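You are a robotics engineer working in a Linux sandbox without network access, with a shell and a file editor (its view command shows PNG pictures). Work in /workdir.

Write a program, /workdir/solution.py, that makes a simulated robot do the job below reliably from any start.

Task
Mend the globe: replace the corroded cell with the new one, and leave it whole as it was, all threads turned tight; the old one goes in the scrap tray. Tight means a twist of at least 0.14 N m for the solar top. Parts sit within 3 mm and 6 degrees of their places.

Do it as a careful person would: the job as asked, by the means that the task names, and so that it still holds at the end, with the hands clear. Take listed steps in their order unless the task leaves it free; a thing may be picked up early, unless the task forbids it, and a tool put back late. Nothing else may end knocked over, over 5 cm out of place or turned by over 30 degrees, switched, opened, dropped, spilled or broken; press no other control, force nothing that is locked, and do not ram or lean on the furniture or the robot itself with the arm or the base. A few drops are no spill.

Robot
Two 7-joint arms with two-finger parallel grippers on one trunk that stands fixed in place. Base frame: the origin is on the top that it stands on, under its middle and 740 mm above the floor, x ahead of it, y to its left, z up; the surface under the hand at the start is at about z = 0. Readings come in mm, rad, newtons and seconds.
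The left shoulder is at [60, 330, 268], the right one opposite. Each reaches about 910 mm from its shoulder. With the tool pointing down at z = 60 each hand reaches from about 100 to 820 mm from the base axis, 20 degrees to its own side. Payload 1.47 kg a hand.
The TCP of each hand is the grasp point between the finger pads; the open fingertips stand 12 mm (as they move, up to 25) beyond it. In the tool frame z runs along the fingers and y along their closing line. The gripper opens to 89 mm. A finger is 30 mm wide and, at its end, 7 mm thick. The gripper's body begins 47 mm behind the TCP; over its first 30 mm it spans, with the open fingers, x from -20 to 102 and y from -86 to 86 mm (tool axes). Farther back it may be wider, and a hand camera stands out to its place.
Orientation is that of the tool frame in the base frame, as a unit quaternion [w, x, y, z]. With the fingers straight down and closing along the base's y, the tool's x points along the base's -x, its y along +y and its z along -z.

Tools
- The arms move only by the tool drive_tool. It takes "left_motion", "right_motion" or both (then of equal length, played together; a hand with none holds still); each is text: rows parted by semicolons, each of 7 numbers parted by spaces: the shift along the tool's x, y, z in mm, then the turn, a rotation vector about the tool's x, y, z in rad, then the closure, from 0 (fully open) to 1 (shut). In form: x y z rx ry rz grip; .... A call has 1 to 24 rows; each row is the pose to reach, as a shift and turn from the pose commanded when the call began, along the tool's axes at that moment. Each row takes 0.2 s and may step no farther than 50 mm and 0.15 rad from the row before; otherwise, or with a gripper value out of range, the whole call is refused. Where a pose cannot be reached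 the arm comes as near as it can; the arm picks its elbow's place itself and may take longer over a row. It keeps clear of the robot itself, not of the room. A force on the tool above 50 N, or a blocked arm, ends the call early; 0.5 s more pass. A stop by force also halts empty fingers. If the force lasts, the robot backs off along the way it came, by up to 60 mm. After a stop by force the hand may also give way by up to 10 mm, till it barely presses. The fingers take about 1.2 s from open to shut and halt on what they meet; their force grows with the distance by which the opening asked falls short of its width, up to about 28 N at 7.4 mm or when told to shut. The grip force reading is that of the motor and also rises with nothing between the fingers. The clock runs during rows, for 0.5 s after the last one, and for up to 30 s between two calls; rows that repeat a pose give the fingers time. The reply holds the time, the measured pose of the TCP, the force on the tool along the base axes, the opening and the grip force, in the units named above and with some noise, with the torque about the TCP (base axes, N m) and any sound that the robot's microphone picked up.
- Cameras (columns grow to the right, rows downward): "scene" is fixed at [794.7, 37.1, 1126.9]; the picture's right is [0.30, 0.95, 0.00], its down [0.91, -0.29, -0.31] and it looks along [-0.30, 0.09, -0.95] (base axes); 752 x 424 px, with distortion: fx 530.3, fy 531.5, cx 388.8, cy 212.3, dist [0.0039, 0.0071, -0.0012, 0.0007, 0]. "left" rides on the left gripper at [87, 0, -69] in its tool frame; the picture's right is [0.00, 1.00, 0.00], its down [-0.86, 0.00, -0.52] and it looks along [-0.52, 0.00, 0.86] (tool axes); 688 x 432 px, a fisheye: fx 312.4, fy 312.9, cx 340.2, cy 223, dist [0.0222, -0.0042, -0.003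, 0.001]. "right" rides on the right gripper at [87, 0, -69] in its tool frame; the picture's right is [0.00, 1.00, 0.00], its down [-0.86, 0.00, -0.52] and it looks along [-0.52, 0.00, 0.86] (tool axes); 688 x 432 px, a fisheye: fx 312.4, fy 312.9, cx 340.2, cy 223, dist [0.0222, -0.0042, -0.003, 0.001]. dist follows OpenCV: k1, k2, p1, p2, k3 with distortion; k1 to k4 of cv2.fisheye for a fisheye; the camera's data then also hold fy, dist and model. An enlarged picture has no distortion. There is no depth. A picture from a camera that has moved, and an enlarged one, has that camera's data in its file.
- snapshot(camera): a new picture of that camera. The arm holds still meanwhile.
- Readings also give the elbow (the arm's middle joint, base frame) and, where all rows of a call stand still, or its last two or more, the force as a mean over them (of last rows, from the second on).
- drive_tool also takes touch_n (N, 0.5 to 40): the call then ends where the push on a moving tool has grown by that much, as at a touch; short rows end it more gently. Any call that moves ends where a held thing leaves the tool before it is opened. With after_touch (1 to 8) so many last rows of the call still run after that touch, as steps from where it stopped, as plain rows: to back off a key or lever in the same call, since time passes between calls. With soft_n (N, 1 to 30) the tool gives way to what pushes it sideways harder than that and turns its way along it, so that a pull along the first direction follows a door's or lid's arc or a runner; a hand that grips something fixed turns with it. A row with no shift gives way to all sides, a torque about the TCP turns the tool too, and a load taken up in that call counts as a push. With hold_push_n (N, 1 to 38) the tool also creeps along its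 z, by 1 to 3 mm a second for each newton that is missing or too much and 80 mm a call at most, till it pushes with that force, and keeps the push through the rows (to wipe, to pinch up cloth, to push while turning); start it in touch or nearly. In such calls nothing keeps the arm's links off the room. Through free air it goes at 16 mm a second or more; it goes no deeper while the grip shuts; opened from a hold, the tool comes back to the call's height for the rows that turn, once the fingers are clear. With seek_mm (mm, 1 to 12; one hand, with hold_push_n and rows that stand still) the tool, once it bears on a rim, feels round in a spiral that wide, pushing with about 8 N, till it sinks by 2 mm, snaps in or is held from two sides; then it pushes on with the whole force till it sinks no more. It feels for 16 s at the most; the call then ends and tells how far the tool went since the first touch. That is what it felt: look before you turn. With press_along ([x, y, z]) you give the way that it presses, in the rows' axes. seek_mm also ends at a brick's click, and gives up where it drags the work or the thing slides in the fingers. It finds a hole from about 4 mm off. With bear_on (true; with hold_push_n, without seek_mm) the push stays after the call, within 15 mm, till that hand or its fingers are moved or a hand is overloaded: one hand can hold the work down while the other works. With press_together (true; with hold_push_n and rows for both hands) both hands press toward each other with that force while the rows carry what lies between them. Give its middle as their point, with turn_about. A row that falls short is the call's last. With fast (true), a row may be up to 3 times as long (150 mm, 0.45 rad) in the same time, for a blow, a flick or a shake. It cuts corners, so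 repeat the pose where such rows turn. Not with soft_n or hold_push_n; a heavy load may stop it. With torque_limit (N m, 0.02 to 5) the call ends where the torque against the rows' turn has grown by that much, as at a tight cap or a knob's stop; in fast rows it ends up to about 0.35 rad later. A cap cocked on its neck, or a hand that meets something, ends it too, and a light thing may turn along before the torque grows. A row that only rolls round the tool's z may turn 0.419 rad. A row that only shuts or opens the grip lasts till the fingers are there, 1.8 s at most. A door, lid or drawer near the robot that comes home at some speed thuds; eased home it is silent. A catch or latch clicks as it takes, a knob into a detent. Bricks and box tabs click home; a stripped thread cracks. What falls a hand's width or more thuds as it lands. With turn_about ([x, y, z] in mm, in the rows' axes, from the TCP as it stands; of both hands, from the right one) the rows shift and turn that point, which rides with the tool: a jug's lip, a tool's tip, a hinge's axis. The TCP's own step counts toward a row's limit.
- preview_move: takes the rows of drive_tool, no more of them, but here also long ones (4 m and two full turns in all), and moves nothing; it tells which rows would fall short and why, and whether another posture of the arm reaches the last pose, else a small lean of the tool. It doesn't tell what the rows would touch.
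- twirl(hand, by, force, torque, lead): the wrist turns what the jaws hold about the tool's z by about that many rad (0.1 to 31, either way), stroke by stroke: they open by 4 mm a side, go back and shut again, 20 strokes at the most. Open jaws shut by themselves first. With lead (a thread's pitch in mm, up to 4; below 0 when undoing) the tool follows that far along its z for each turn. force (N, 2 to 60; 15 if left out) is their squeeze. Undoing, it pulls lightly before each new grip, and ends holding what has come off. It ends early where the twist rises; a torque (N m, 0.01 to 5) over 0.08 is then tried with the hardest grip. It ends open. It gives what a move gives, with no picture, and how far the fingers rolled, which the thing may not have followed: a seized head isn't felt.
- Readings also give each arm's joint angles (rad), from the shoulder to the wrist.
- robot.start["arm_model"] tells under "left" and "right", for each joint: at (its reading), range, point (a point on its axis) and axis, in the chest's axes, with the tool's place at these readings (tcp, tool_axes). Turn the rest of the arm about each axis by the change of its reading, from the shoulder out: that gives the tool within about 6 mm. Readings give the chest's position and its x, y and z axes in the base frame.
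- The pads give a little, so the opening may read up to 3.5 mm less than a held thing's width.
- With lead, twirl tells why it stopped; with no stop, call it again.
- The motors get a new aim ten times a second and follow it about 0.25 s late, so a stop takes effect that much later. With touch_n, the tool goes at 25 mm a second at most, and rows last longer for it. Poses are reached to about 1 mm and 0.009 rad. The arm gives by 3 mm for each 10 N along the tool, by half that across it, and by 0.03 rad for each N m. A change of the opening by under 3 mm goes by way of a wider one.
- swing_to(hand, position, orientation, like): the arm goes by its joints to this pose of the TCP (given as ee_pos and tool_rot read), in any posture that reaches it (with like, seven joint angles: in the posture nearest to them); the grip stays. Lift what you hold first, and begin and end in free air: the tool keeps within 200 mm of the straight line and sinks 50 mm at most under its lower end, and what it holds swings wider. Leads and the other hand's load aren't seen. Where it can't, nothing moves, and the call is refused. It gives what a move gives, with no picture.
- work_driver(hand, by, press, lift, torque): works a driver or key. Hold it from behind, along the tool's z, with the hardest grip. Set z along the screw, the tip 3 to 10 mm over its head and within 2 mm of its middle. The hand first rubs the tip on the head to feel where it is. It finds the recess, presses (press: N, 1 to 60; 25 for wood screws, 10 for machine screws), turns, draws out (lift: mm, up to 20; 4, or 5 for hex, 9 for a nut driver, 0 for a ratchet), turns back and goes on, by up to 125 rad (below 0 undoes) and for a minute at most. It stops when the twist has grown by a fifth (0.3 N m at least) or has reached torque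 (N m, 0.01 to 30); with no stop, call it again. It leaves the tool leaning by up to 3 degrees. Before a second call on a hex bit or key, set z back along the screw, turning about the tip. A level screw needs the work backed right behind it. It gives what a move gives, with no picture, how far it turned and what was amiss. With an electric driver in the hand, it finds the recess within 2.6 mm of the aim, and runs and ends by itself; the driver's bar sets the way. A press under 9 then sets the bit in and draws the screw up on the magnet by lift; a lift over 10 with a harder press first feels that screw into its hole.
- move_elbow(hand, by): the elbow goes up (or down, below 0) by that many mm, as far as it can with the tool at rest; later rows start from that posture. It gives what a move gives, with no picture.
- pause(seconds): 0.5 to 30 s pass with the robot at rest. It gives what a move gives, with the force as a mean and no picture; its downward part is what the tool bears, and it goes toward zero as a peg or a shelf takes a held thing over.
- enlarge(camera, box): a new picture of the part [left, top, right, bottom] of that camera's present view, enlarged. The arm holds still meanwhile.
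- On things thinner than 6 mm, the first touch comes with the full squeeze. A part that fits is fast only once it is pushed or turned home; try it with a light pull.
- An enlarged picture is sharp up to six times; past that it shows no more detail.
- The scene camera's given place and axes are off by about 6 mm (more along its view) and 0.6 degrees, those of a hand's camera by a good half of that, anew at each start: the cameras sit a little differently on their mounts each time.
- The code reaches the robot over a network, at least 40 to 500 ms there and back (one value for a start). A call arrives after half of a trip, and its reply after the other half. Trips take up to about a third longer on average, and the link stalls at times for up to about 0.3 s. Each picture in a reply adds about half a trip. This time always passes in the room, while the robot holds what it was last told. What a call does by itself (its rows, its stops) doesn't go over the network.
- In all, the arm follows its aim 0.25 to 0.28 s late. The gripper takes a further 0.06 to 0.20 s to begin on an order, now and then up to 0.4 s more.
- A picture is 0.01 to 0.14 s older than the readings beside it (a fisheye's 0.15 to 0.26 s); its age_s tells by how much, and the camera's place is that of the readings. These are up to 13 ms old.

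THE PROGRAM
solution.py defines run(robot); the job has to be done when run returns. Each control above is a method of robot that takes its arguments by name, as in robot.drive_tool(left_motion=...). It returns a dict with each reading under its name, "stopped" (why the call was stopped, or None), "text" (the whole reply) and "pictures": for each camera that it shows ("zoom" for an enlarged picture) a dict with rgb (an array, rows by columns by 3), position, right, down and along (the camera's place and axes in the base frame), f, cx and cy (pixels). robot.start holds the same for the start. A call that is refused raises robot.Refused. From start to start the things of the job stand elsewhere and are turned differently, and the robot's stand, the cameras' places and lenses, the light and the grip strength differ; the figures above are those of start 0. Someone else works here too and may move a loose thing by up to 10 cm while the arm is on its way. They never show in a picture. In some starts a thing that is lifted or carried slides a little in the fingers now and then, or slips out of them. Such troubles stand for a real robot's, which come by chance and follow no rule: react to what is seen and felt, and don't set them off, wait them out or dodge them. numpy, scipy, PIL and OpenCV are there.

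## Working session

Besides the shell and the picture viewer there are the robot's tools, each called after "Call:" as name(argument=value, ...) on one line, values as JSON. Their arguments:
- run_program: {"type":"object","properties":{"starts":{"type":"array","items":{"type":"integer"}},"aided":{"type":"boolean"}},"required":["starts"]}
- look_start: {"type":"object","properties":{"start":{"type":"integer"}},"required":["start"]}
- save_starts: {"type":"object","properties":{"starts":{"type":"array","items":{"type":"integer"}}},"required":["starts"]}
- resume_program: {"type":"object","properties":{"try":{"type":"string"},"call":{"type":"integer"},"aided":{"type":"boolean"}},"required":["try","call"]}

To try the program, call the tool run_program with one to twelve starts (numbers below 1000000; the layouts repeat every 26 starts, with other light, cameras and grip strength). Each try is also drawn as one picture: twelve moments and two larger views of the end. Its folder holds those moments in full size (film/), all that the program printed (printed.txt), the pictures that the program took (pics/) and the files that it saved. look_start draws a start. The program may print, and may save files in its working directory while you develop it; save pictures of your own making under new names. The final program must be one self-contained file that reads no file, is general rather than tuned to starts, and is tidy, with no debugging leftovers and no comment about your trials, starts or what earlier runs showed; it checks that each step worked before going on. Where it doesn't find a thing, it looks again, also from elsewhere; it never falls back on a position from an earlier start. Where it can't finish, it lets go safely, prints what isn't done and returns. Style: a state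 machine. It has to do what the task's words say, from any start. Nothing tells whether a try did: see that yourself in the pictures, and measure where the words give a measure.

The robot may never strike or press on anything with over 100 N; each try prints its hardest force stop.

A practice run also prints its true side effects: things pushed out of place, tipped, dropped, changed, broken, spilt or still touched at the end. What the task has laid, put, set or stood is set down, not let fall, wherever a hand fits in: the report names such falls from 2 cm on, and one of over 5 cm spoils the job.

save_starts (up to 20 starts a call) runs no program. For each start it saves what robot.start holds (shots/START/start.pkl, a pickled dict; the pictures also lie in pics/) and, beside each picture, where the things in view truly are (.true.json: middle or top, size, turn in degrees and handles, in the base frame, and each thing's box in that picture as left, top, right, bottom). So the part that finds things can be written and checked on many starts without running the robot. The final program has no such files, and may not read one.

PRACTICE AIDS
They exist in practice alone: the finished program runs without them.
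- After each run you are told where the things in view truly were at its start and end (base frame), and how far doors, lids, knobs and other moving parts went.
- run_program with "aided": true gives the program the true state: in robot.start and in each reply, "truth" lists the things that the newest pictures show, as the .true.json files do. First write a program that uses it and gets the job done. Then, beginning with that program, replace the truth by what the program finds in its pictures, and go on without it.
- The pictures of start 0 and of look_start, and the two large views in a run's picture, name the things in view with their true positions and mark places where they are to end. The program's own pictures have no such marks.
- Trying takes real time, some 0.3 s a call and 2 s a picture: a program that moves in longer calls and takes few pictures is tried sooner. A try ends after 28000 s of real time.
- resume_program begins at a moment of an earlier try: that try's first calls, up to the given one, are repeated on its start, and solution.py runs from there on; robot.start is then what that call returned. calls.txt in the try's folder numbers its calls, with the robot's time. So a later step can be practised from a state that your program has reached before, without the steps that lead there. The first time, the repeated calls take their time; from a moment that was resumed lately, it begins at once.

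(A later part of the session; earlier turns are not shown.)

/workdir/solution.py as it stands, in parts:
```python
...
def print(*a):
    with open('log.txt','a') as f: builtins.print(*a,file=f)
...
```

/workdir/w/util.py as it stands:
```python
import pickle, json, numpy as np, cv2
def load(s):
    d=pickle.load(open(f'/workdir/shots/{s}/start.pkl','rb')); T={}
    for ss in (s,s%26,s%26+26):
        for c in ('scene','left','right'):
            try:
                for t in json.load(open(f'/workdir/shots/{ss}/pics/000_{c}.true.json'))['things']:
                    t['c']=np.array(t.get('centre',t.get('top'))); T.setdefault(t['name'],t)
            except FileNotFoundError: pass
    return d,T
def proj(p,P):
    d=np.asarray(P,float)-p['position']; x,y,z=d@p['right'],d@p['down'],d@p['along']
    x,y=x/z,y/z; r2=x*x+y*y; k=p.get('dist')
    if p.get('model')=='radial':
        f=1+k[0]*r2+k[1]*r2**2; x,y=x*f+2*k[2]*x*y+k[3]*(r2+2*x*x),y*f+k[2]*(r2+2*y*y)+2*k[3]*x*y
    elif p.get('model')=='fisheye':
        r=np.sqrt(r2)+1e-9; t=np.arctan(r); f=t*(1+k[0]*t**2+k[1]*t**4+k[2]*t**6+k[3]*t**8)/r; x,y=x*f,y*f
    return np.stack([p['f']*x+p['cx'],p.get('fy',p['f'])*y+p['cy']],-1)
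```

```bash
cd /workdir; cat >> w/util.py <<'E'
import glob, os
def looks(run):
    L=[]
    with open(run+'/looks.pkl','rb') as f:
        while True:
            try: L.append(pickle.load(f))
            except EOFError: break
    F=[x for x in sorted(glob.glob(run+'/pics/*.png')) if '/000_' not in x]
    out=[]; 
    for l in L:
        while F:
            f=F.pop(0); j=json.load(open(f[:-3]+'json'))
            if l['cam'] in f.split('/')[-1] and np.allclose(j['position'],l['pic']['position'],atol=.11): break
        l['file']=f; l['pic']['rgb']=cv2.imread(f)[:,:,::-1].copy(); out.append(l)
    return out
E
cat > w/o.py <<'E'
from util import *
rows=[]
for run in sorted(glob.glob('../runs/013*'))[:12:2]+['../runs/013_start6']:
    L=[l for l in looks(run) if l['cam']!='scene']; r=[]
    for i in (0,4,7,12,14,17,20,27,33):
        if i>=len(L): r.append(np.zeros((210,210,3),np.uint8)); continue
        r.append(L[i]['pic']['rgb'][110:350,220:460,::-1].copy()); r[-1]=cv2.resize(r[-1],(210,210),interpolation=cv2.INTER_AREA)
    rows.append(np.hstack(r))
cv2.imwrite('t.png',np.vstack(rows))
E
cd w; python3 o.py
```

```text
(no output)
```

View /workdir/w/t.png

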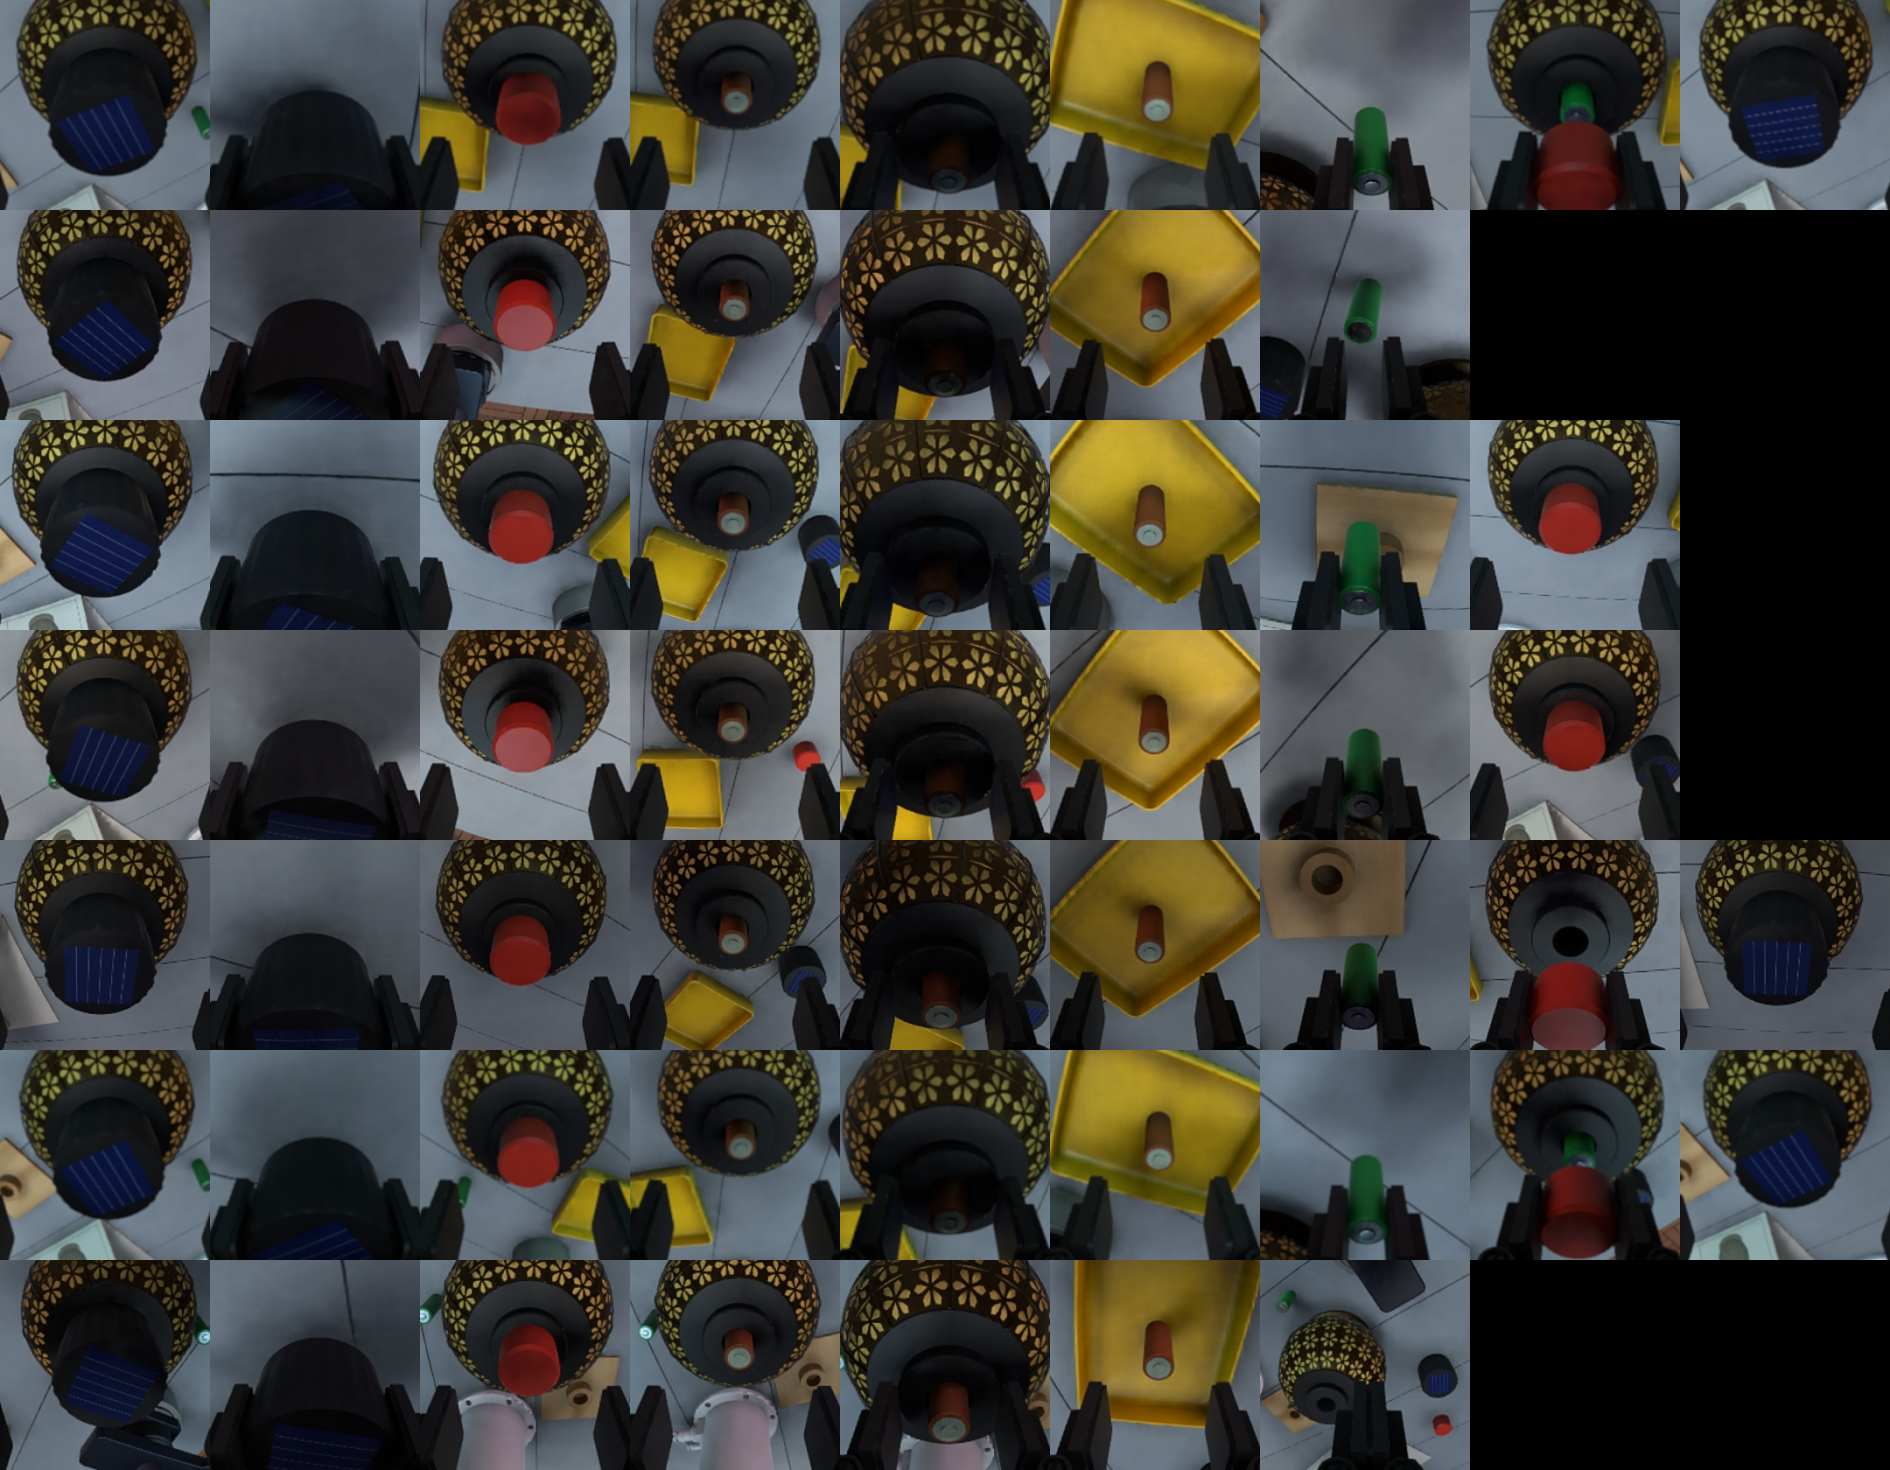

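```bash
cd /workdir && ls && cat w/aid.py
```

```text
pics
runs
shots
solution.py
start0
w
import math
import numpy as np
from scipy.spatial.transform import Rotation
np.set_printoptions(precision=1,suppress=True,linewidth=200)
Z=np.array([0,0,1.])
def wrap(a): return (a+math.pi)%(2*math.pi)-math.pi
def down(psi):
    c,s=math.cos(psi),math.sin(psi)
    return np.array([[c,s,0],[s,-c,0],[0,0,-1.]])
class W:
    def __init__(s,robot): s.robot=robot; s.now=robot.start; s.T={}; s.note(robot.start)
    def note(s,r):
        if 'left_ee_pos' in r: s.now=r
        for t in r.get('truth') or []:
            if 'centre' not in t: t['centre']=t['top'][:2]+[14]
            o=s.T.get(t['name']); 
            if o and (t['name'] in('globe lantern','scrap tray','cell board','globe lantern leaflet') or max(o['centre'][2],t['centre'][2])<35) and np.linalg.norm(np.subtract(o['centre'],t['centre']))>3: print('  MOVED',t['name'],o['centre'],t['centre'],o['yaw'],t['yaw'])
            s.T[t['name']]=t
        x=[l for l in r['text'].split('\n') if not l.startswith(('left_','right_','time','chest','left joints','right joints','head pan')) and 'as much as was asked' not in l and l and l!='taken' and 'an f, cx' not in l]
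        if x: print('    >',r.get('time'),x)
        return r
    def call(s,name,**k): return s.note(getattr(s.robot,name)(**k))
class Hand:
    def __init__(s,w,name):
        s.w,s.name=w,name; s.side=1 if name=='right' else -1; s.sh=np.array([60,-330.*s.side]); s.g=0
    def rd(s,k): return s.w.now[s.name+'_'+k]
    @property
    def p(s): return np.array(s.rd('ee_pos'))
    @property
    def R(s):
        q=s.rd('tool_rot'); return Rotation.from_quat([*q[1:],q[0]]).as_matrix()
    def polar(s,p): d=np.array(p[:2])-s.sh; return math.hypot(*d),math.atan2(d[1],d[0])
    @property
    def b(s):
        R=s.R; b=math.atan2(R[1,0],R[0,0])-s.polar(s.p)[1]; j=-s.side*s.rd('joint angles')[6]
        return j+wrap(b-j)
    def rows(s,rows,**k):
        s.g=rows[-1][6]
        return s.w.call('drive_tool',**{s.name+'_motion':';'.join(' '.join(f'{v:.4f}' for v in r) for r in rows)},**k)
    def follow(s,poses,**k):
        p0,R0=s.p,s.R
        while poses:
            n=0
            while n<min(24,len(poses)) and Rotation.from_matrix(R0.T@poses[n][1]).magnitude()<2.9: n+=1
            r=s.rows([[*(R0.T@(p-p0)),*Rotation.from_matrix(R0.T@R).as_rotvec(),s.g] for p,R in poses[:n]],**k)
            if r['stopped']: break
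            (p0,R0),poses=poses[n-1],poses[n:]
        return r
    def arc(s,p,b):
        (r0,f0),(r1,f1),b0,z0=s.polar(s.p),s.polar(p),s.b,s.p[2]
        n=math.ceil(max(1,math.hypot(r1-r0,max(r0,r1)*(f1-f0),p[2]-z0)/42,abs(f1+b-f0-b0)/.135))
        P=[]
        for t in np.arange(1,n+1)/n:
            r,f=r0+t*(r1-r0),f0+t*(f1-f0)
            P.append((np.array([*(s.sh+r*np.array([math.cos(f),math.sin(f)])),z0+t*(p[2]-z0)]),down(f+b0+t*(b-b0))))
        return s.follow(P)
    def line(s,p,R=None,step=40,**k):
        p=np.array(p,float);p0,R0=s.p,s.R
        R=down(math.atan2(R0[1,0],R0[0,0])) if R is None else R
        v=Rotation.from_matrix(R0.T@R).as_rotvec(); n=math.ceil(max(1,np.linalg.norm(p-p0)/step,np.linalg.norm(v)/.135))
        return s.follow([(p0+(p-p0)*t,R0@Rotation.from_rotvec(v*t).as_matrix()) for t in np.arange(1,n+1)/n],**k)
    def settle(s,p):
        for _ in range(3):
            if np.linalg.norm(s.p-p)<.5: break
            s.line(p)
    def shift(s,dz,step=20,**k):
        n=math.ceil(abs(dz)/step); return s.rows([[0,0,-dz*i/n,0,0,0,s.g] for i in range(1,n+1)],**k)
    def grip(s,g): return s.rows([[0]*6+[g]])
    def go(s,p,b,z=260):
        if s.p[2]<z-3: s.line([*s.p[:2],z])
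        s.arc([p[0],p[1],max(z,p[2])],b)
        if p[2]<z: s.line(p)
        s.settle(np.array(p,float))
    def roll(s,by,rate,**k):
        done=0
        while abs(by-done)>1e-3:
            d=np.clip(by-done,-min(2.8,24*rate),min(2.8,24*rate)); n=math.ceil(abs(d)/rate-1e-6)
            r=s.rows([[0,0,0,0,0,d*i/n,s.g] for i in range(1,n+1)],**k); done+=d
            if r['stopped']: break
        return r
    def log(s,t): print(f"[{t}] t={s.w.now['time']} {s.name[0]} p={s.p} b={s.b:.2f} F={s.rd('force')} Mz={s.rd('torque')[2]} w={s.rd('grip_width')} j3={s.rd('joint angles')[2]} ez={s.rd('elbow')[2]}")
PTS=np.array([[x,y,z] for x in(-18,0,18) for y,z in((-65,-50),(65,-50),(-40,-10),(40,-10),(-30,22),(30,22))]+[[x,y,z] for x in (70,102) for y in(-22,22) for z in(-47,-100)]+[[40*math.cos(a),55*math.sin(a),z] for a in np.arange(8)*.785 for z in(-80,-130,-200,-280)])
def run(robot):
    w=W(robot); H={n:Hand(w,n) for n in('left','right')}
    C=lambda n:np.array(w.T[n]['centre'],float)
    def park(h):
        if h.p[2]<300: h.line([*h.p[:2],330])
        h.arc([323,-426*h.side,380],h.side*1.0)
    def look(cam='scene',n=None):
        r=w.call('snapshot',camera=cam)
        import pickle
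        with open('looks.pkl','ab') as f: pickle.dump(dict(cam=cam,time=w.now['time'],pic={k:v for k,v in r['pictures'][cam].items() if k!='rgb'},truth=r['truth'],T=w.T,now={k:v for k,v in w.now.items() if k not in('pictures','truth')}),f)
        if n and n in w.T: print('     ',n,w.T[n]['centre'],w.T[n]['yaw'],'tilt',w.T[n]['tilt'])
    def clear(P,skip=()):
        L=C('globe lantern'); d=[np.linalg.norm(P-L-[0,0,3],axis=-1)-72,np.maximum(np.linalg.norm((P-L)[...,:2],axis=-1)-30,P[...,2]-180),np.linalg.norm(P[...,:2],axis=-1)-55]
        if 'globe lantern' in skip: d=d[2:]
        for h in H.values(): d.append(np.linalg.norm(P[...,:2]-h.sh,axis=-1)-70)
        for n,t in w.T.items():
            if n in skip or n=='globe lantern': continue
            y=math.radians(t['yaw']); q=P-C(n); u=q[...,0]*math.cos(y)+q[...,1]*math.sin(y); v=-q[...,0]*math.sin(y)+q[...,1]*math.cos(y); S=(t['size']+[28])[:3]
            e=np.max([abs(u)-S[0]/2,abs(v)-S[1]/2,abs(q[...,2])-S[2]/2],0)
            if 'leaf' in n: e=np.maximum(e,-(v+96)*.89+P[...,2]*.45)
            d.append(e)
        return np.min(d,0)
    def bestb(h,p,skip):
        bs=np.arange(-2.3,2.31,.115); c=[min(45,clear(np.array(p)+PTS@down(h.polar(p)[1]+b).T,skip).min())-abs(b-h.b) for b in bs]
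        return bs[int(np.argmax(c))]
    def use(*ps):
        far='right' if C('globe lantern leaflet')[1]>0 else 'left'
        cost=lambda h:sum(max(0,h.polar(p)[0]-640)+max(0,190-h.polar(p)[0])+max(0,300-np.linalg.norm(p[:2]-h.sh*[1,-1]))+500*max(0,h.side*h.polar(p)[1]-1.5)*(h.polar(p)[0]>280) for p in ps)+10*(h.name!=far)
        h=min(H.values(),key=cost)
        for o in H.values():
            if o is not h and np.linalg.norm(o.p[:2]-[323,-426*o.side])>20: park(o)
        return h
    def spot(h):
        L=C('globe lantern'); G=np.array([[x,y,10.] for x in range(180,600,20) for y in range(-300,300,20)])
        return max(G,key=lambda p:min(90,clear(p,[]),clear(p+[0,0,60]))-.1*np.linalg.norm(p-L)-max(0,h.polar(p)[0]-600)-max(0,280-h.polar(p)[0]))
    def pick(h,n,dz,op,b=None):
        for k in range(3):
            p=C(n)+[0,0,dz]; bb=bestb(h,p,[n,'globe lantern'] if p[2]>100 else [n]) if b is None else b
            if h.g!=op: h.grip(op)
            h.go(p+[0,0,50],bb); look(h.name)
            if np.linalg.norm(C(n)+[0,0,dz]-p)>5: print('  MOVED',n,p,C(n)); continue
            h.line(p); h.settle(p); look(h.name)
            if np.linalg.norm(C(n)+[0,0,dz]-p)>5: print('  MOVED LATE',n,p,C(n)); continue
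            h.grip(1); h.log('picked '+n); return
    def rel(h,n):
        look(h.name); o=h.R.T@(C(n)-h.p); print('      in hand',n,o,'tilt',w.T[n]['tilt'],'w',h.rd('grip_width'))
        if h.rd('grip_width')<5: w.call('pause',seconds=5); look('scene',n); w.call('pause',seconds=5); look(h.name,n); raise SystemError('lost')
        return C(n)-h.p
    def place(h,n,xy,zc,op,b=None,release=True):
        h.shift(45,10); o=rel(h,n); p=np.array([xy[0],xy[1],zc])-o*Z
        b=bestb(h,p,[n,'scrap tray']+(['globe lantern'] if zc>100 else [])) if b is None else b
        hi=40 if zc>100 else 12
        h.go(p+[0,0,hi+5],b); o=rel(h,n)
        if zc>100: xy=C('globe lantern')
        p=np.array([xy[0],xy[1],zc])-o; h.settle(p+[0,0,hi]); h.shift(-hi-6,3,touch_n=4); h.log('set '+n)
        if release: h.grip(op); h.shift(50); look(h.name,n)
    for h in H.values(): park(h); h.log('park')
    look()
    if 'globe lantern leaflet' not in w.T: w.T['globe lantern leaflet']=dict(centre=[700,500,133],size=[10,10,10],yaw=0)
    try:
        L=C('globe lantern'); h=use(L); pick(h,'solar top',10,0,-2.4)
        for k in range(4):
            h.roll(-.4,.05,hold_push_n=4); h.roll(-4.4,.3,hold_push_n=4); h.log('undo'); z=h.p[2]
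            h.shift(6,1,touch_n=8); h.log('pull')
            if h.p[2]>z+3: break
            h.line(h.p); h.grip(0.1); h.roll(4.8,.4); h.settle(C('globe lantern')*[1,1,0]+Z*h.p[2]); h.grip(1)
        look(h.name,'globe lantern')
        place(h,'solar top',spot(h),22,0)
        h.go(L+[0,0,160],h.b); look(h.name)
        pick(h,'contact cap',14,.3); h.shift(6,1); place(h,'contact cap',spot(h),13,.3)
        h=use(L,C('scrap tray')); h.go(L+[0,0,160],0); look(h.name)
        pick(h,'corroded cell',33,.5); place(h,'corroded cell',C('scrap tray'),29,.5)
        h=use(L,C('new cell')); pick(h,'new cell',33,.5); place(h,'new cell',L,139,.5)
        h=use(L,C('contact cap')); pick(h,'contact cap',14,.3); place(h,'contact cap',L,157,.3,release=False)
        h.shift(-10,1,touch_n=20); h.log('click'); h.line(h.p); h.grip(.3); h.shift(50); look(h.name,'contact cap')
        h=use(L,C('solar top')); pick(h,'solar top',10,0); place(h,'solar top',L,160,0,b=2.4,release=False)
        h.roll(4.8,.3,hold_push_n=4,torque_limit=.15); h.log('do')
        h.line(h.p); h.grip(0.1); h.roll(-4.8,.4); h.settle(C('globe lantern')*[1,1,0]+Z*h.p[2]); h.grip(1)
        h.roll(3.8,.3,hold_push_n=4,torque_limit=.15); h.log('do'); M=[]
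        for k in range(40):
            h.roll(.08,.04); M.append((round(h.b,2),h.rd('torque')[2]))
            if M[-1][1]>.24: break
        print(M); h.line(h.p); h.grip(0); h.shift(60); look(h.name,'solar top'); look('scene','globe lantern')
    except SystemError: print('LOST')
```

```bash
cd /workdir && cat w/util.py w/tile.py w/last.sh w/aidsum.sh; ls runs; cat shots/0/pics/*scene.true.json 2>/dev/null | head -80; ls shots/0 shots/0/pics
```

```text
import pickle, json, numpy as np, cv2
def load(s):
    d=pickle.load(open(f'/workdir/shots/{s}/start.pkl','rb')); T={}
    for ss in (s,s%26,s%26+26):
        for c in ('scene','left','right'):
            try:
                for t in json.load(open(f'/workdir/shots/{ss}/pics/000_{c}.true.json'))['things']:
                    t['c']=np.array(t.get('centre',t.get('top'))); T.setdefault(t['name'],t)
            except FileNotFoundError: pass
    return d,T
def proj(p,P):
    d=np.asarray(P,float)-p['position']; x,y,z=d@p['right'],d@p['down'],d@p['along']
    x,y=x/z,y/z; r2=x*x+y*y; k=p.get('dist')
    if p.get('model')=='radial':
        f=1+k[0]*r2+k[1]*r2**2; x,y=x*f+2*k[2]*x*y+k[3]*(r2+2*x*x),y*f+k[2]*(r2+2*y*y)+2*k[3]*x*y
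    elif p.get('model')=='fisheye':
        r=np.sqrt(r2)+1e-9; t=np.arctan(r); f=t*(1+k[0]*t**2+k[1]*t**4+k[2]*t**6+k[3]*t**8)/r; x,y=x*f,y*f
    return np.stack([p['f']*x+p['cx'],p.get('fy',p['f'])*y+p['cy']],-1)
import glob, os
def looks(run):
    L=[]
    with open(run+'/looks.pkl','rb') as f:
        while True:
            try: L.append(pickle.load(f))
            except EOFError: break
    F=[x for x in sorted(glob.glob(run+'/pics/*.png')) if '/000_' not in x]
    out=[]; 
    for l in L:
        while F:
            f=F.pop(0); j=json.load(open(f[:-3]+'json'))
            if l['cam'] in f.split('/')[-1] and np.allclose(j['position'],l['pic']['position'],atol=.11): break
        l['file']=f; l['pic']['rgb']=cv2.imread(f)[:,:,::-1].copy(); out.append(l)
    return out
import sys, cv2, numpy as np
# tile.py out cols width files...
out,cols,w=sys.argv[1],int(sys.argv[2]),int(sys.argv[3])
ims=[]
for f in sys.argv[4:]:
    im=cv2.imread(f); h=int(im.shape[0]*w/im.shape[1]); im=cv2.resize(im,(w,h),interpolation=cv2.INTER_AREA if w<im.shape[1] else cv2.INTER_CUBIC)
    cv2.putText(im,'/'.join(f.split('/')[-3:]).replace('/pics','')[-30:],(3,14),0,0.45,(0,255,255),1); ims.append(im)
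H=max(i.shape[0] for i in ims)
ims=[np.pad(i,((0,H-i.shape[0]),(0,0),(0,0))) for i in ims]
while len(ims)%cols: ims.append(ims[0]*0)
cv2.imwrite(out,np.vstack([np.hstack(ims[i:i+cols]) for i in range(0,len(ims),cols)]))
cd /workdir; d=$(ls -d runs/* | tail -1); echo $d; cat $d/printed.txt
cd /workdir; for d in runs/$1*; do echo $d $(grep 'in hand' $d/log.txt | sed 's/.*\[\(.*\)\] tilt \(.*\) w.*/\1 \2/' | awk '{printf "%.0f%s ",$3,($4>2||$1*$1>4)?"(x" $1 " t" $4 ")":""}'); grep -A3 -B3 LOST $d/log.txt;  grep -e MOVED -e '>' $d/log.txt | grep -v -e "heard: pop'" -e "heard: snap'" | cut -c1-300 | head -4; done
003_start19
004_start19
005_start19
006_start19
007_start19
008_start19
009_start19
010_start22
011_start0
012_start1
012_start10
012_start11
012_start12
012_start2
012_start3
012_start4
012_start5
012_start6
012_start7
012_start8
012_start9
013_start13
013_start14
013_start15
013_start16
013_start17
013_start18
013_start20
013_start21
013_start24
013_start25
013_start29
013_start6
{"time_s": 0.0, "things": [{"name": "globe lantern", "centre": [304.0, 105.0, 72.0], "size": [143.0, 143.0, 144.0], "yaw": 70.0, "tilt": 0, "foot_top_z": [0.0, 144.0], "box": [319, 122, 386, 191]}, {"name": "new cell", "centre": [600.0, 191.0, 25.0], "size": [18.0, 18.0, 50.0], "yaw": 35.0, "tilt": 0, "foot_top_z": [0.0, 50.0], "box": [426, 268, 436, 281]}, {"name": "solar top", "centre": [304.0, 105.0, 156.0], "size": [58.0, 58.0, 44.0], "yaw": 70.0, "tilt": 0, "foot_top_z": [134.0, 178.0], "box": [334, 120, 364, 155]}, {"name": "scrap tray", "top": [212.0, -86.0, 4.0], "size": [134.0, 104.0], "yaw": 68.0}, {"name": "cell board", "centre": [427.0, 244.0, 12.0], "size": [100.0, 100.0, 24.0], "yaw": 77.0, "tilt": 0, "foot_top_z": [0.0, 24.0], "box": [404, 175, 452, 221]}, {"name": "globe lantern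 leaflet", "centre": [428.0, 511.0, 133.0], "size": [420.0, 193.0, 265.0], "yaw": 46.0, "tilt": 0, "foot_top_z": [0.0, 265.0], "box": [437, 48, 694, 239]}]}shots/0:
pics
start.pkl

shots/0/pics:
000_left.json
000_left.png
000_left.true.json
000_right.json
000_right.png
000_right.true.json
000_scene.json
000_scene.png
000_scene.true.json
```

```bash
cd /workdir && python w/tile.py /tmp/m1.png 3 620 $(for i in 0 1 2 3 4 5 6 7 8 9 10 11; do echo shots/$i/pics/000_scene.png; done); python w/tile.py /tmp/m2.png 3 620 $(for i in 12 13 14 15 16 17 18 19 20 21 22 23 24 25; do echo shots/$i/pics/000_scene.png; done)
python - <<'E'
import sys; sys.path.insert(0,'w')
from util import *
np.set_printoptions(precision=2,suppress=True,linewidth=200)
for s in range(26):
    d,T=load(s)
    g=lambda n:(tuple(int(x) for x in T[n]['c'][:2]),int(T[n]['yaw'])) if n in T else None
    p=d['pictures']['scene']
    print(s,'L',g('globe lantern')[0],'N',g('new cell')[0] if g('new cell') else None,'T',g('scrap tray'),'B',g('cell board'),'F',g('globe lantern leaflet'),'cam',np.round(p['position']).astype(int),round(p['f']),p['rgb'].shape[:2],'hands',np.round(d['left_ee_pos']).astype(int),np.round(d['right_ee_pos']).astype(int))
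E
```

```text
0 L (304, 105) N (600, 191) T ((212, -86), 68) B ((427, 244), 77) F ((428, 511), 46) cam [ 795   37 1127] 530 (424, 752) hands [359 291 326] [391 -20 428]
1 L (256, 100) N (358, 215) T ((143, -63), 60) B ((471, 239), 32) F ((322, 526), 59) cam [ 643  -37 1101] 573 (424, 752) hands [354 298 379] [392 -13 401]
2 L (454, 111) N (315, 222) T ((191, 26), 37) B ((533, 311), 29) F ((390, 531), 56) cam [ 825  170 1086] 573 (424, 752) hands [412 384 354] [391 -23 426]
3 L (307, -13) N (176, 88) T ((105, -108), 63) B ((424, 138), 45) F ((377, 407), 45) cam [ 590 -208 1086] 573 (424, 752) hands [360 154 371] [ 327 -330  357]
4 L (354, 65) N (441, 323) T ((148, -64), 53) B ((464, 214), 35) F ((389, 498), 39) cam [ 657   27 1107] 573 (424, 752) hands [350 303 407] [387 -57 341]
5 L (359, 51) N (403, 214) T ((171, -63), 50) B None F ((384, 474), 46) cam [ 756    7 1073] 573 (424, 752) hands [334 205 422] [ 371 -126  400]
6 L (116, -129) N (12, -141) T ((224, 172), -115) B ((180, -270), -90) F ((429, -352), -71) cam [-107   23  777] 280 (424, 752) hands [462 -26 351] [ 344 -494  359]
7 L (245, -48) N (228, -190) T ((181, 169), -107) B ((201, -343), -74) F ((442, -434), -88) cam [-304   84 1400] 573 (424, 752) hands [379  99 403] [ 320 -226  406]
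8 L (160, -26) N (197, -219) T ((231, 217), -62) B ((231, -218), -94) F ((434, -307), -85) cam [-131 -170 1087] 554 (424, 752) hands [383  80 378] [ 357 -161  416]
9 L (376, 150) N (502, 25) T ((245, -39), 61) B ((565, 204), 37) F ((474, 509), 30) cam [ 750 -160 1431] 573 (424, 752) hands [374 273 360] [462 -33 344]
10 L (336, 95) N (464, 37) T ((246, -89), 48) B ((506, 239), 32) F ((462, 494), 52) cam [ 920  162 1109] 573 (424, 752) hands [402 229 337] [ 550 -330  337]
11 L (486, 36) N (428, 194) T ((254, -57), 19) B ((559, 209), 58) F None cam [ 850 -112 1425] 573 (424, 752) hands [357 161 394] [ 378 -104  371]
12 L (284, 69) N (411, 195) T ((129, -61), 54) B ((423, 239), 40) F ((365, 488), 55) cam [974 349 914] 550 (424, 752) hands [325 218 429] [385 -70 426]
13 L (317, 28) N (189, 117) T ((137, -38), 46) B ((491, 260), 26) F ((380, 481), 48) cam [978 271 946] 573 (424, 752) hands [349 178 395] [380 -96 388]
14 L (155, 153) N (317, 116) T ((116, -87), 50) B ((407, 194), 44) F ((322, 504), 58) cam [912 367 933] 507 (424, 752) hands [351 392 336] [318  40 406]
15 L (176, -41) N (289, -136) T ((192, 140), -92) B ((204, -283), -65) F ((428, -429), -94) cam [-126  -97 1079] 573 (424, 752) hands [382  87 344] [ 351 -174  333]
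16 L (479, -53) N (600, 81) T ((259, -34), -21) B None F None cam [1084 -415  913] 468 (424, 752) hands [357 160 405] [ 340 -193  423]
17 L (267, -1) N (441, 143) T ((99, -114), 34) B ((398, 162), 44) F ((369, 409), 38) cam [ 546 -179 1087] 573 (424, 752) hands [368 135 388] [ 364 -145  340]
18 L (453, -30) N (617, 125) T ((226, -74), 65) B ((543, 254), 17) F None cam [ 881 -260 1461] 573 (424, 752) hands [369 130 368] [ 360 -152  430]
19 L (358, 172) N (415, 22) T ((229, -24), 69) B None F ((485, 513), 42) cam [1252  312  754] 557 (424, 752) hands [360 291 424] [392  -4 392]
20 L (312, 44) N (350, 186) T ((144, -76), 58) B ((507, 204), 74) F ((356, 483), 52) cam [ 751  122 1087] 573 (424, 752) hands [349 178 387] [381 -91 355]
21 L (508, -190) N (561, -28) T ((277, -27), -33) B None F None cam [1244 -519  752] 573 (424, 752) hands [462  26 382] [ 426 -416  356]
22 L (442, 32) N (627, -70) T ((240, -113), 0) B None F None cam [1146 -406  882] 499 (424, 752) hands [365 142 356] [ 360 -154  330]
23 L (328, 92) N (527, 142) T ((108, -95), 48) B ((456, 215), 54) F ((339, 475), 56) cam [ 722   17 1132] 529 (424, 752) hands [306 245 400] [ 377 -106  327]
24 L (486, 16) N (705, -102) T ((276, -88), 1) B None F None cam [ 682 -413 1073] 496 (424, 752) hands [366 139 364] [ 368 -134  363]
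25 L (246, 41) N (386, 193) T ((84, -124), 19) B ((387, 231), 40) F ((336, 478), 41) cam [ 517 -107 1123] 573 (424, 752) hands [336 201 395] [ 372 -124  417]
```

View /tmp/m1.png

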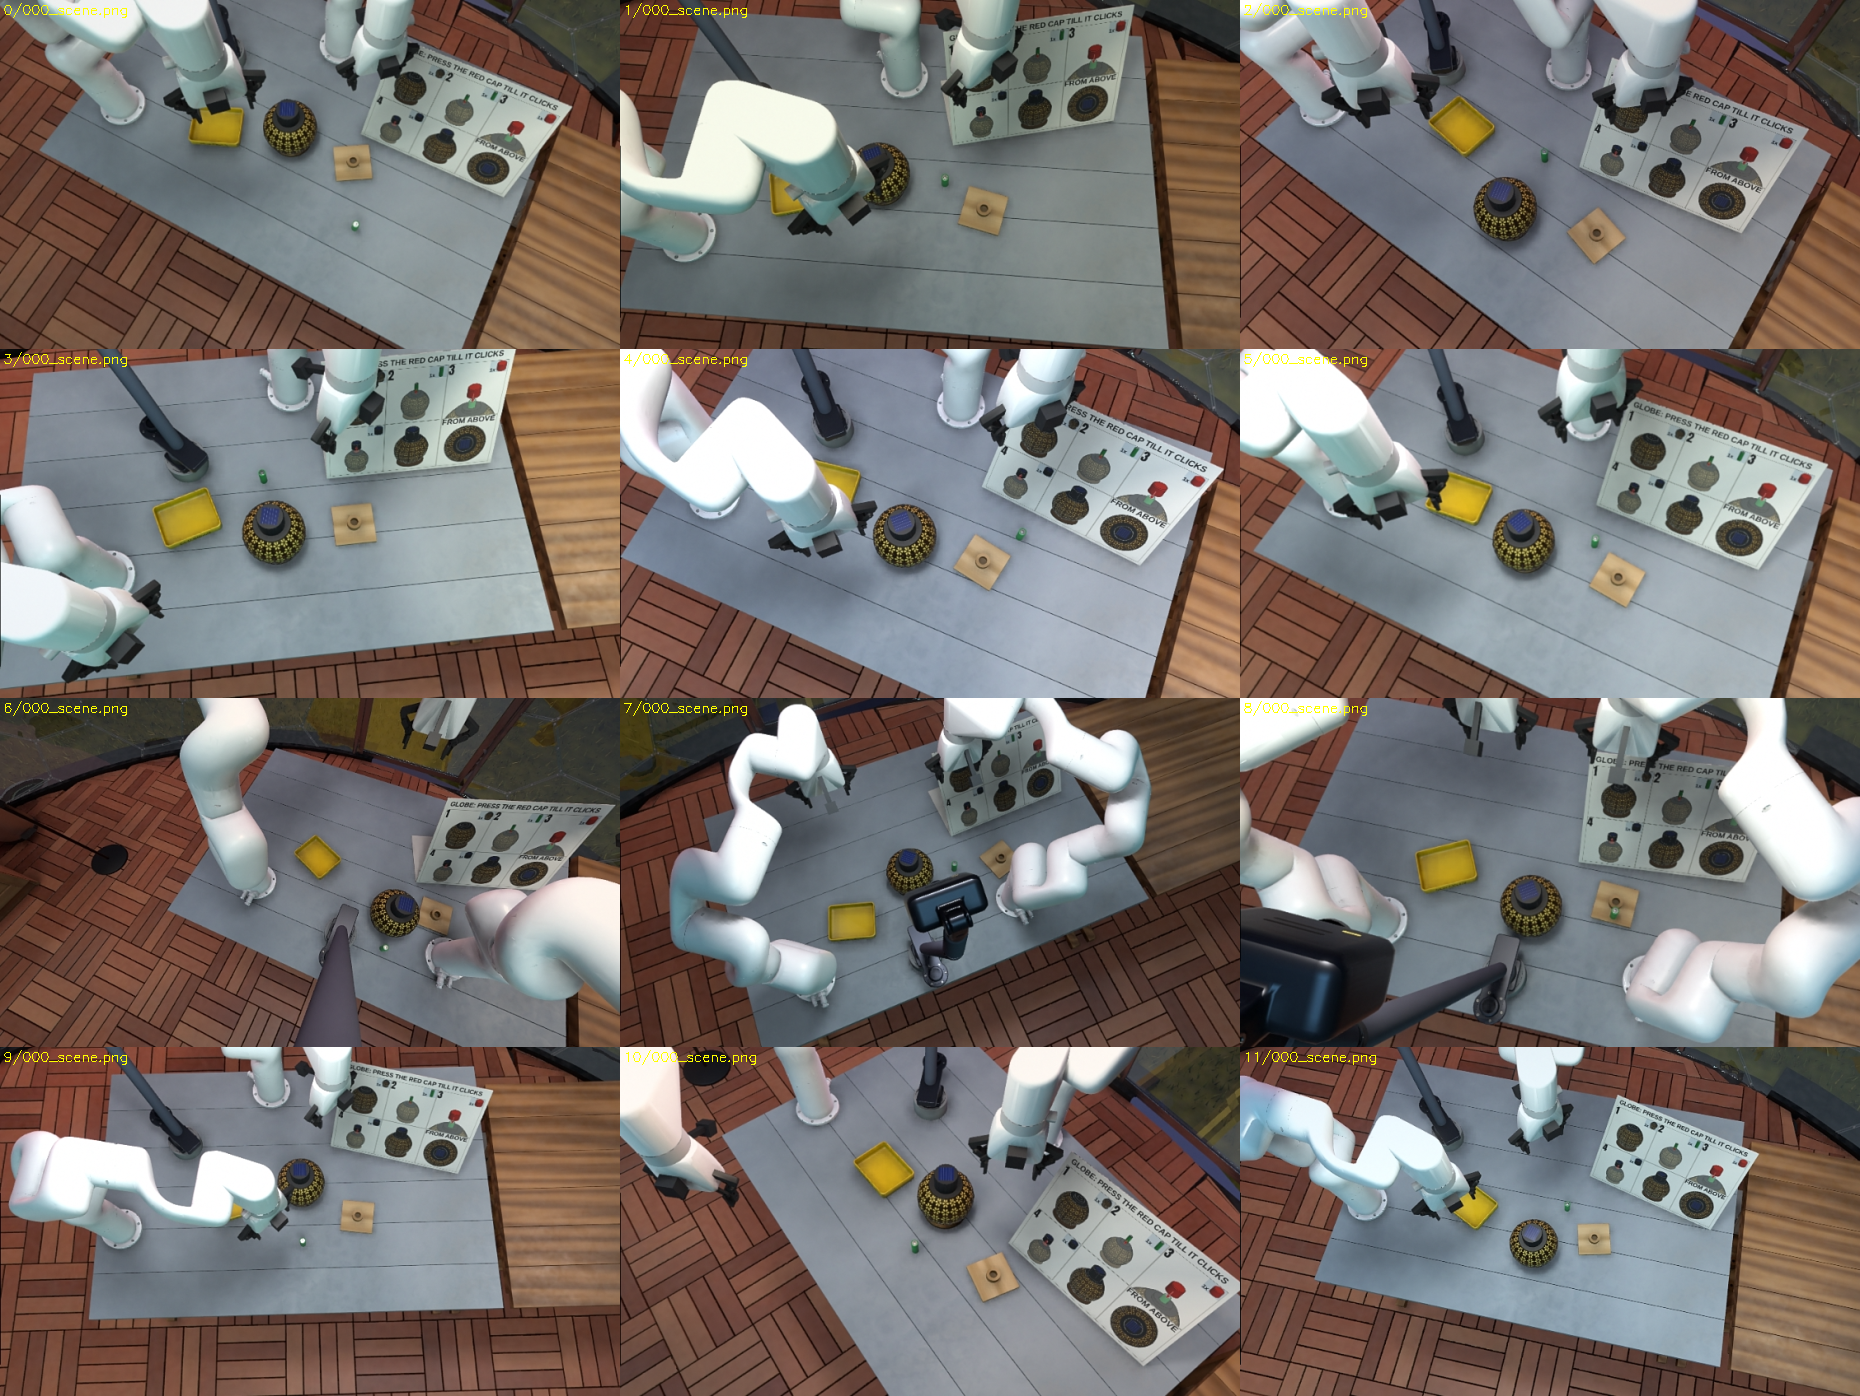

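```bash
cd /workdir && python - <<'E'
import sys; sys.path.insert(0,'w')
from util import *
np.set_printoptions(precision=1,suppress=True,linewidth=200)
L=looks('runs/013_start17')
for i,l in enumerate(L):
    c=l['cam']
    print(i,c,l['time'],l['now'].get(c+'_ee_pos'),l['now'].get(c+'_grip_width'),l['file'].split('/')[-1])
print(L[1]['pic'].keys(), {k:v for k,v in L[1]['pic'].items() if k!='rgb'})
print(L[1]['now'].keys()); print(L[1]['now']['text'])
open('/tmp/fl','w').write(' '.join(L[i]['file'] for i in (1,4,7,8,13,14,18,19,21,23,27,33) if i<len(L)))
E
python w/tile.py /tmp/m1.png 3 600 $(cat /tmp/fl)
```

```text
0 scene 9.1 None None 004_scene.png
1 right 17.1 [267.3, -0.5, 215.7] 88.4 011_right.png
2 right 19.4 [267.4, -1.0, 166.3] 88.4 014_right.png
3 right 49.3 [267.7, -0.9, 175.3] 57.6 036_right.png
4 right 51.6 [267.9, -0.6, 220.4] 57.6 038_right.png
5 right 64.8 [300.6, -160.1, 48.4] 57.6 048_right.png
6 right 72.3 [300.4, -161.2, 82.3] 88.8 057_right.png
7 right 78.0 [266.6, -1.3, 232.0] 88.8 063_right.png
8 right 84.9 [267.2, -0.8, 221.4] 62.8 072_right.png
9 right 88.8 [268.0, -1.4, 171.2] 62.8 078_right.png
10 right 94.6 [268.0, -1.7, 222.5] 34.2 083_right.png
11 right 102.2 [419.8, -60.8, 45.2] 34.2 091_right.png
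12 right 109.9 [419.9, -60.6, 78.5] 62.0 099_right.png
13 right 116.9 [266.6, -1.0, 231.7] 62.0 105_right.png
14 right 123.7 [268.2, -0.6, 220.9] 43.9 114_right.png
15 right 127.7 [269.1, -1.1, 172.1] 43.9 120_right.png
16 right 131.5 [269.0, -1.2, 216.8] 17.3 123_right.png
17 right 140.6 [99.3, -113.8, 78.8] 17.3 132_right.png
18 right 148.2 [99.5, -114.5, 111.1] 44.3 140_right.png
19 right 157.3 [441.2, 143.0, 115.1] 44.3 148_right.png
20 right 161.2 [442.0, 144.0, 66.4] 44.3 153_right.png
21 right 164.8 [441.1, 142.8, 111.4] 17.9 157_right.png
22 right 172.5 [266.6, -1.1, 217.7] 17.9 164_right.png
23 right 180.2 [269.0, -0.3, 221.8] 44.8 170_right.png
24 right 187.0 [420.0, -59.6, 76.7] 62.6 177_right.png
25 right 190.1 [419.9, -60.0, 27.4] 62.6 181_right.png
26 right 193.7 [419.3, -59.6, 72.8] 33.0 184_right.png
27 right 199.5 [267.4, -1.1, 215.9] 33.0 190_right.png
28 right 210.7 [266.1, -1.3, 230.1] 62.8 199_right.png
29 right 219.2 [301.0, -160.0, 82.7] 88.8 207_right.png
30 right 223.2 [300.1, -159.8, 30.2] 88.8 213_right.png
31 right 227.3 [301.0, -160.3, 76.6] 57.7 216_right.png
32 right 241.2 [267.6, -0.8, 213.7] 57.7 225_right.png
33 right 282.6 [268.4, -0.2, 221.6] 88.6 258_right.png
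34 scene 282.6 None None 259_scene.png
dict_keys(['position', 'right', 'down', 'along', 'f', 'cx', 'cy', 'fy', 'dist', 'model', 'age_s', 'rgb']) {'position': array([283.7, -85.7, 286.5]), 'right': array([-1. , -0.2,  0. ]), 'down': array([-0.2,  0.8,  0.5]), 'along': array([-0.1,  0.5, -0.9]), 'f': 312.4, 'cx': 340.2, 'cy': 223.0, 'fy': 312.9, 'dist': array([ 0., -0., -0.,  0.]), 'model': 'fisheye', 'age_s': 0.176}
dict_keys(['stopped', 'text', 'time', 'left_ee_pos', 'left_tool_rot', 'left_force', 'left_torque', 'left_grip_width', 'left_grasp_force', 'left_joint angles', 'left_elbow', 'right_ee_pos', 'right_tool_rot', 'right_force', 'right_torque', 'right_grip_width', 'right_grasp_force', 'right_joint angles', 'right_elbow', "right joints allow a turn about the tool's z of", 'chest position', 'chest axes'])
time: 17.1
left_ee_pos: [323.0, 424.9, 380.7]
left_tool_rot: [0.001, 0.947, -0.321, 0.0]
left_force: [-0.3, -0.3, 0.1]
left_torque: [0.0, 0.03, 0.0]
left_grip_width: 88.7
left_grasp_force: 0.1
left_joint angles: [0.283, -0.723, -0.38, 2.159, -0.248, 1.669, -0.686]
left_elbow: [-82.7, 393.8, 520.7]
right_ee_pos: [267.3, -0.5, 215.7]
right_tool_rot: [0.003, 0.769, -0.639, 0.003]
right_force: [0.0, -0.5, -0.2]
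right_torque: [0.01, 0.0, -0.01]
right_grip_width: 88.4
right_grasp_force: 0.0
right_joint angles: [0.03, -0.41, 0.892, 2.321, 0.346, 1.117, 2.108]
right_elbow: [-28.9, -291.8, 551.5]
right joints allow a turn about the tool's z of: [1.396, -5.411]
chest position: [-0.0, 0.1, 268.0]
chest axes: [[1.0, 0.0, 0.0], [0.0, 1.0, 0.0], [0.0, 0.0, 1.0]]
```

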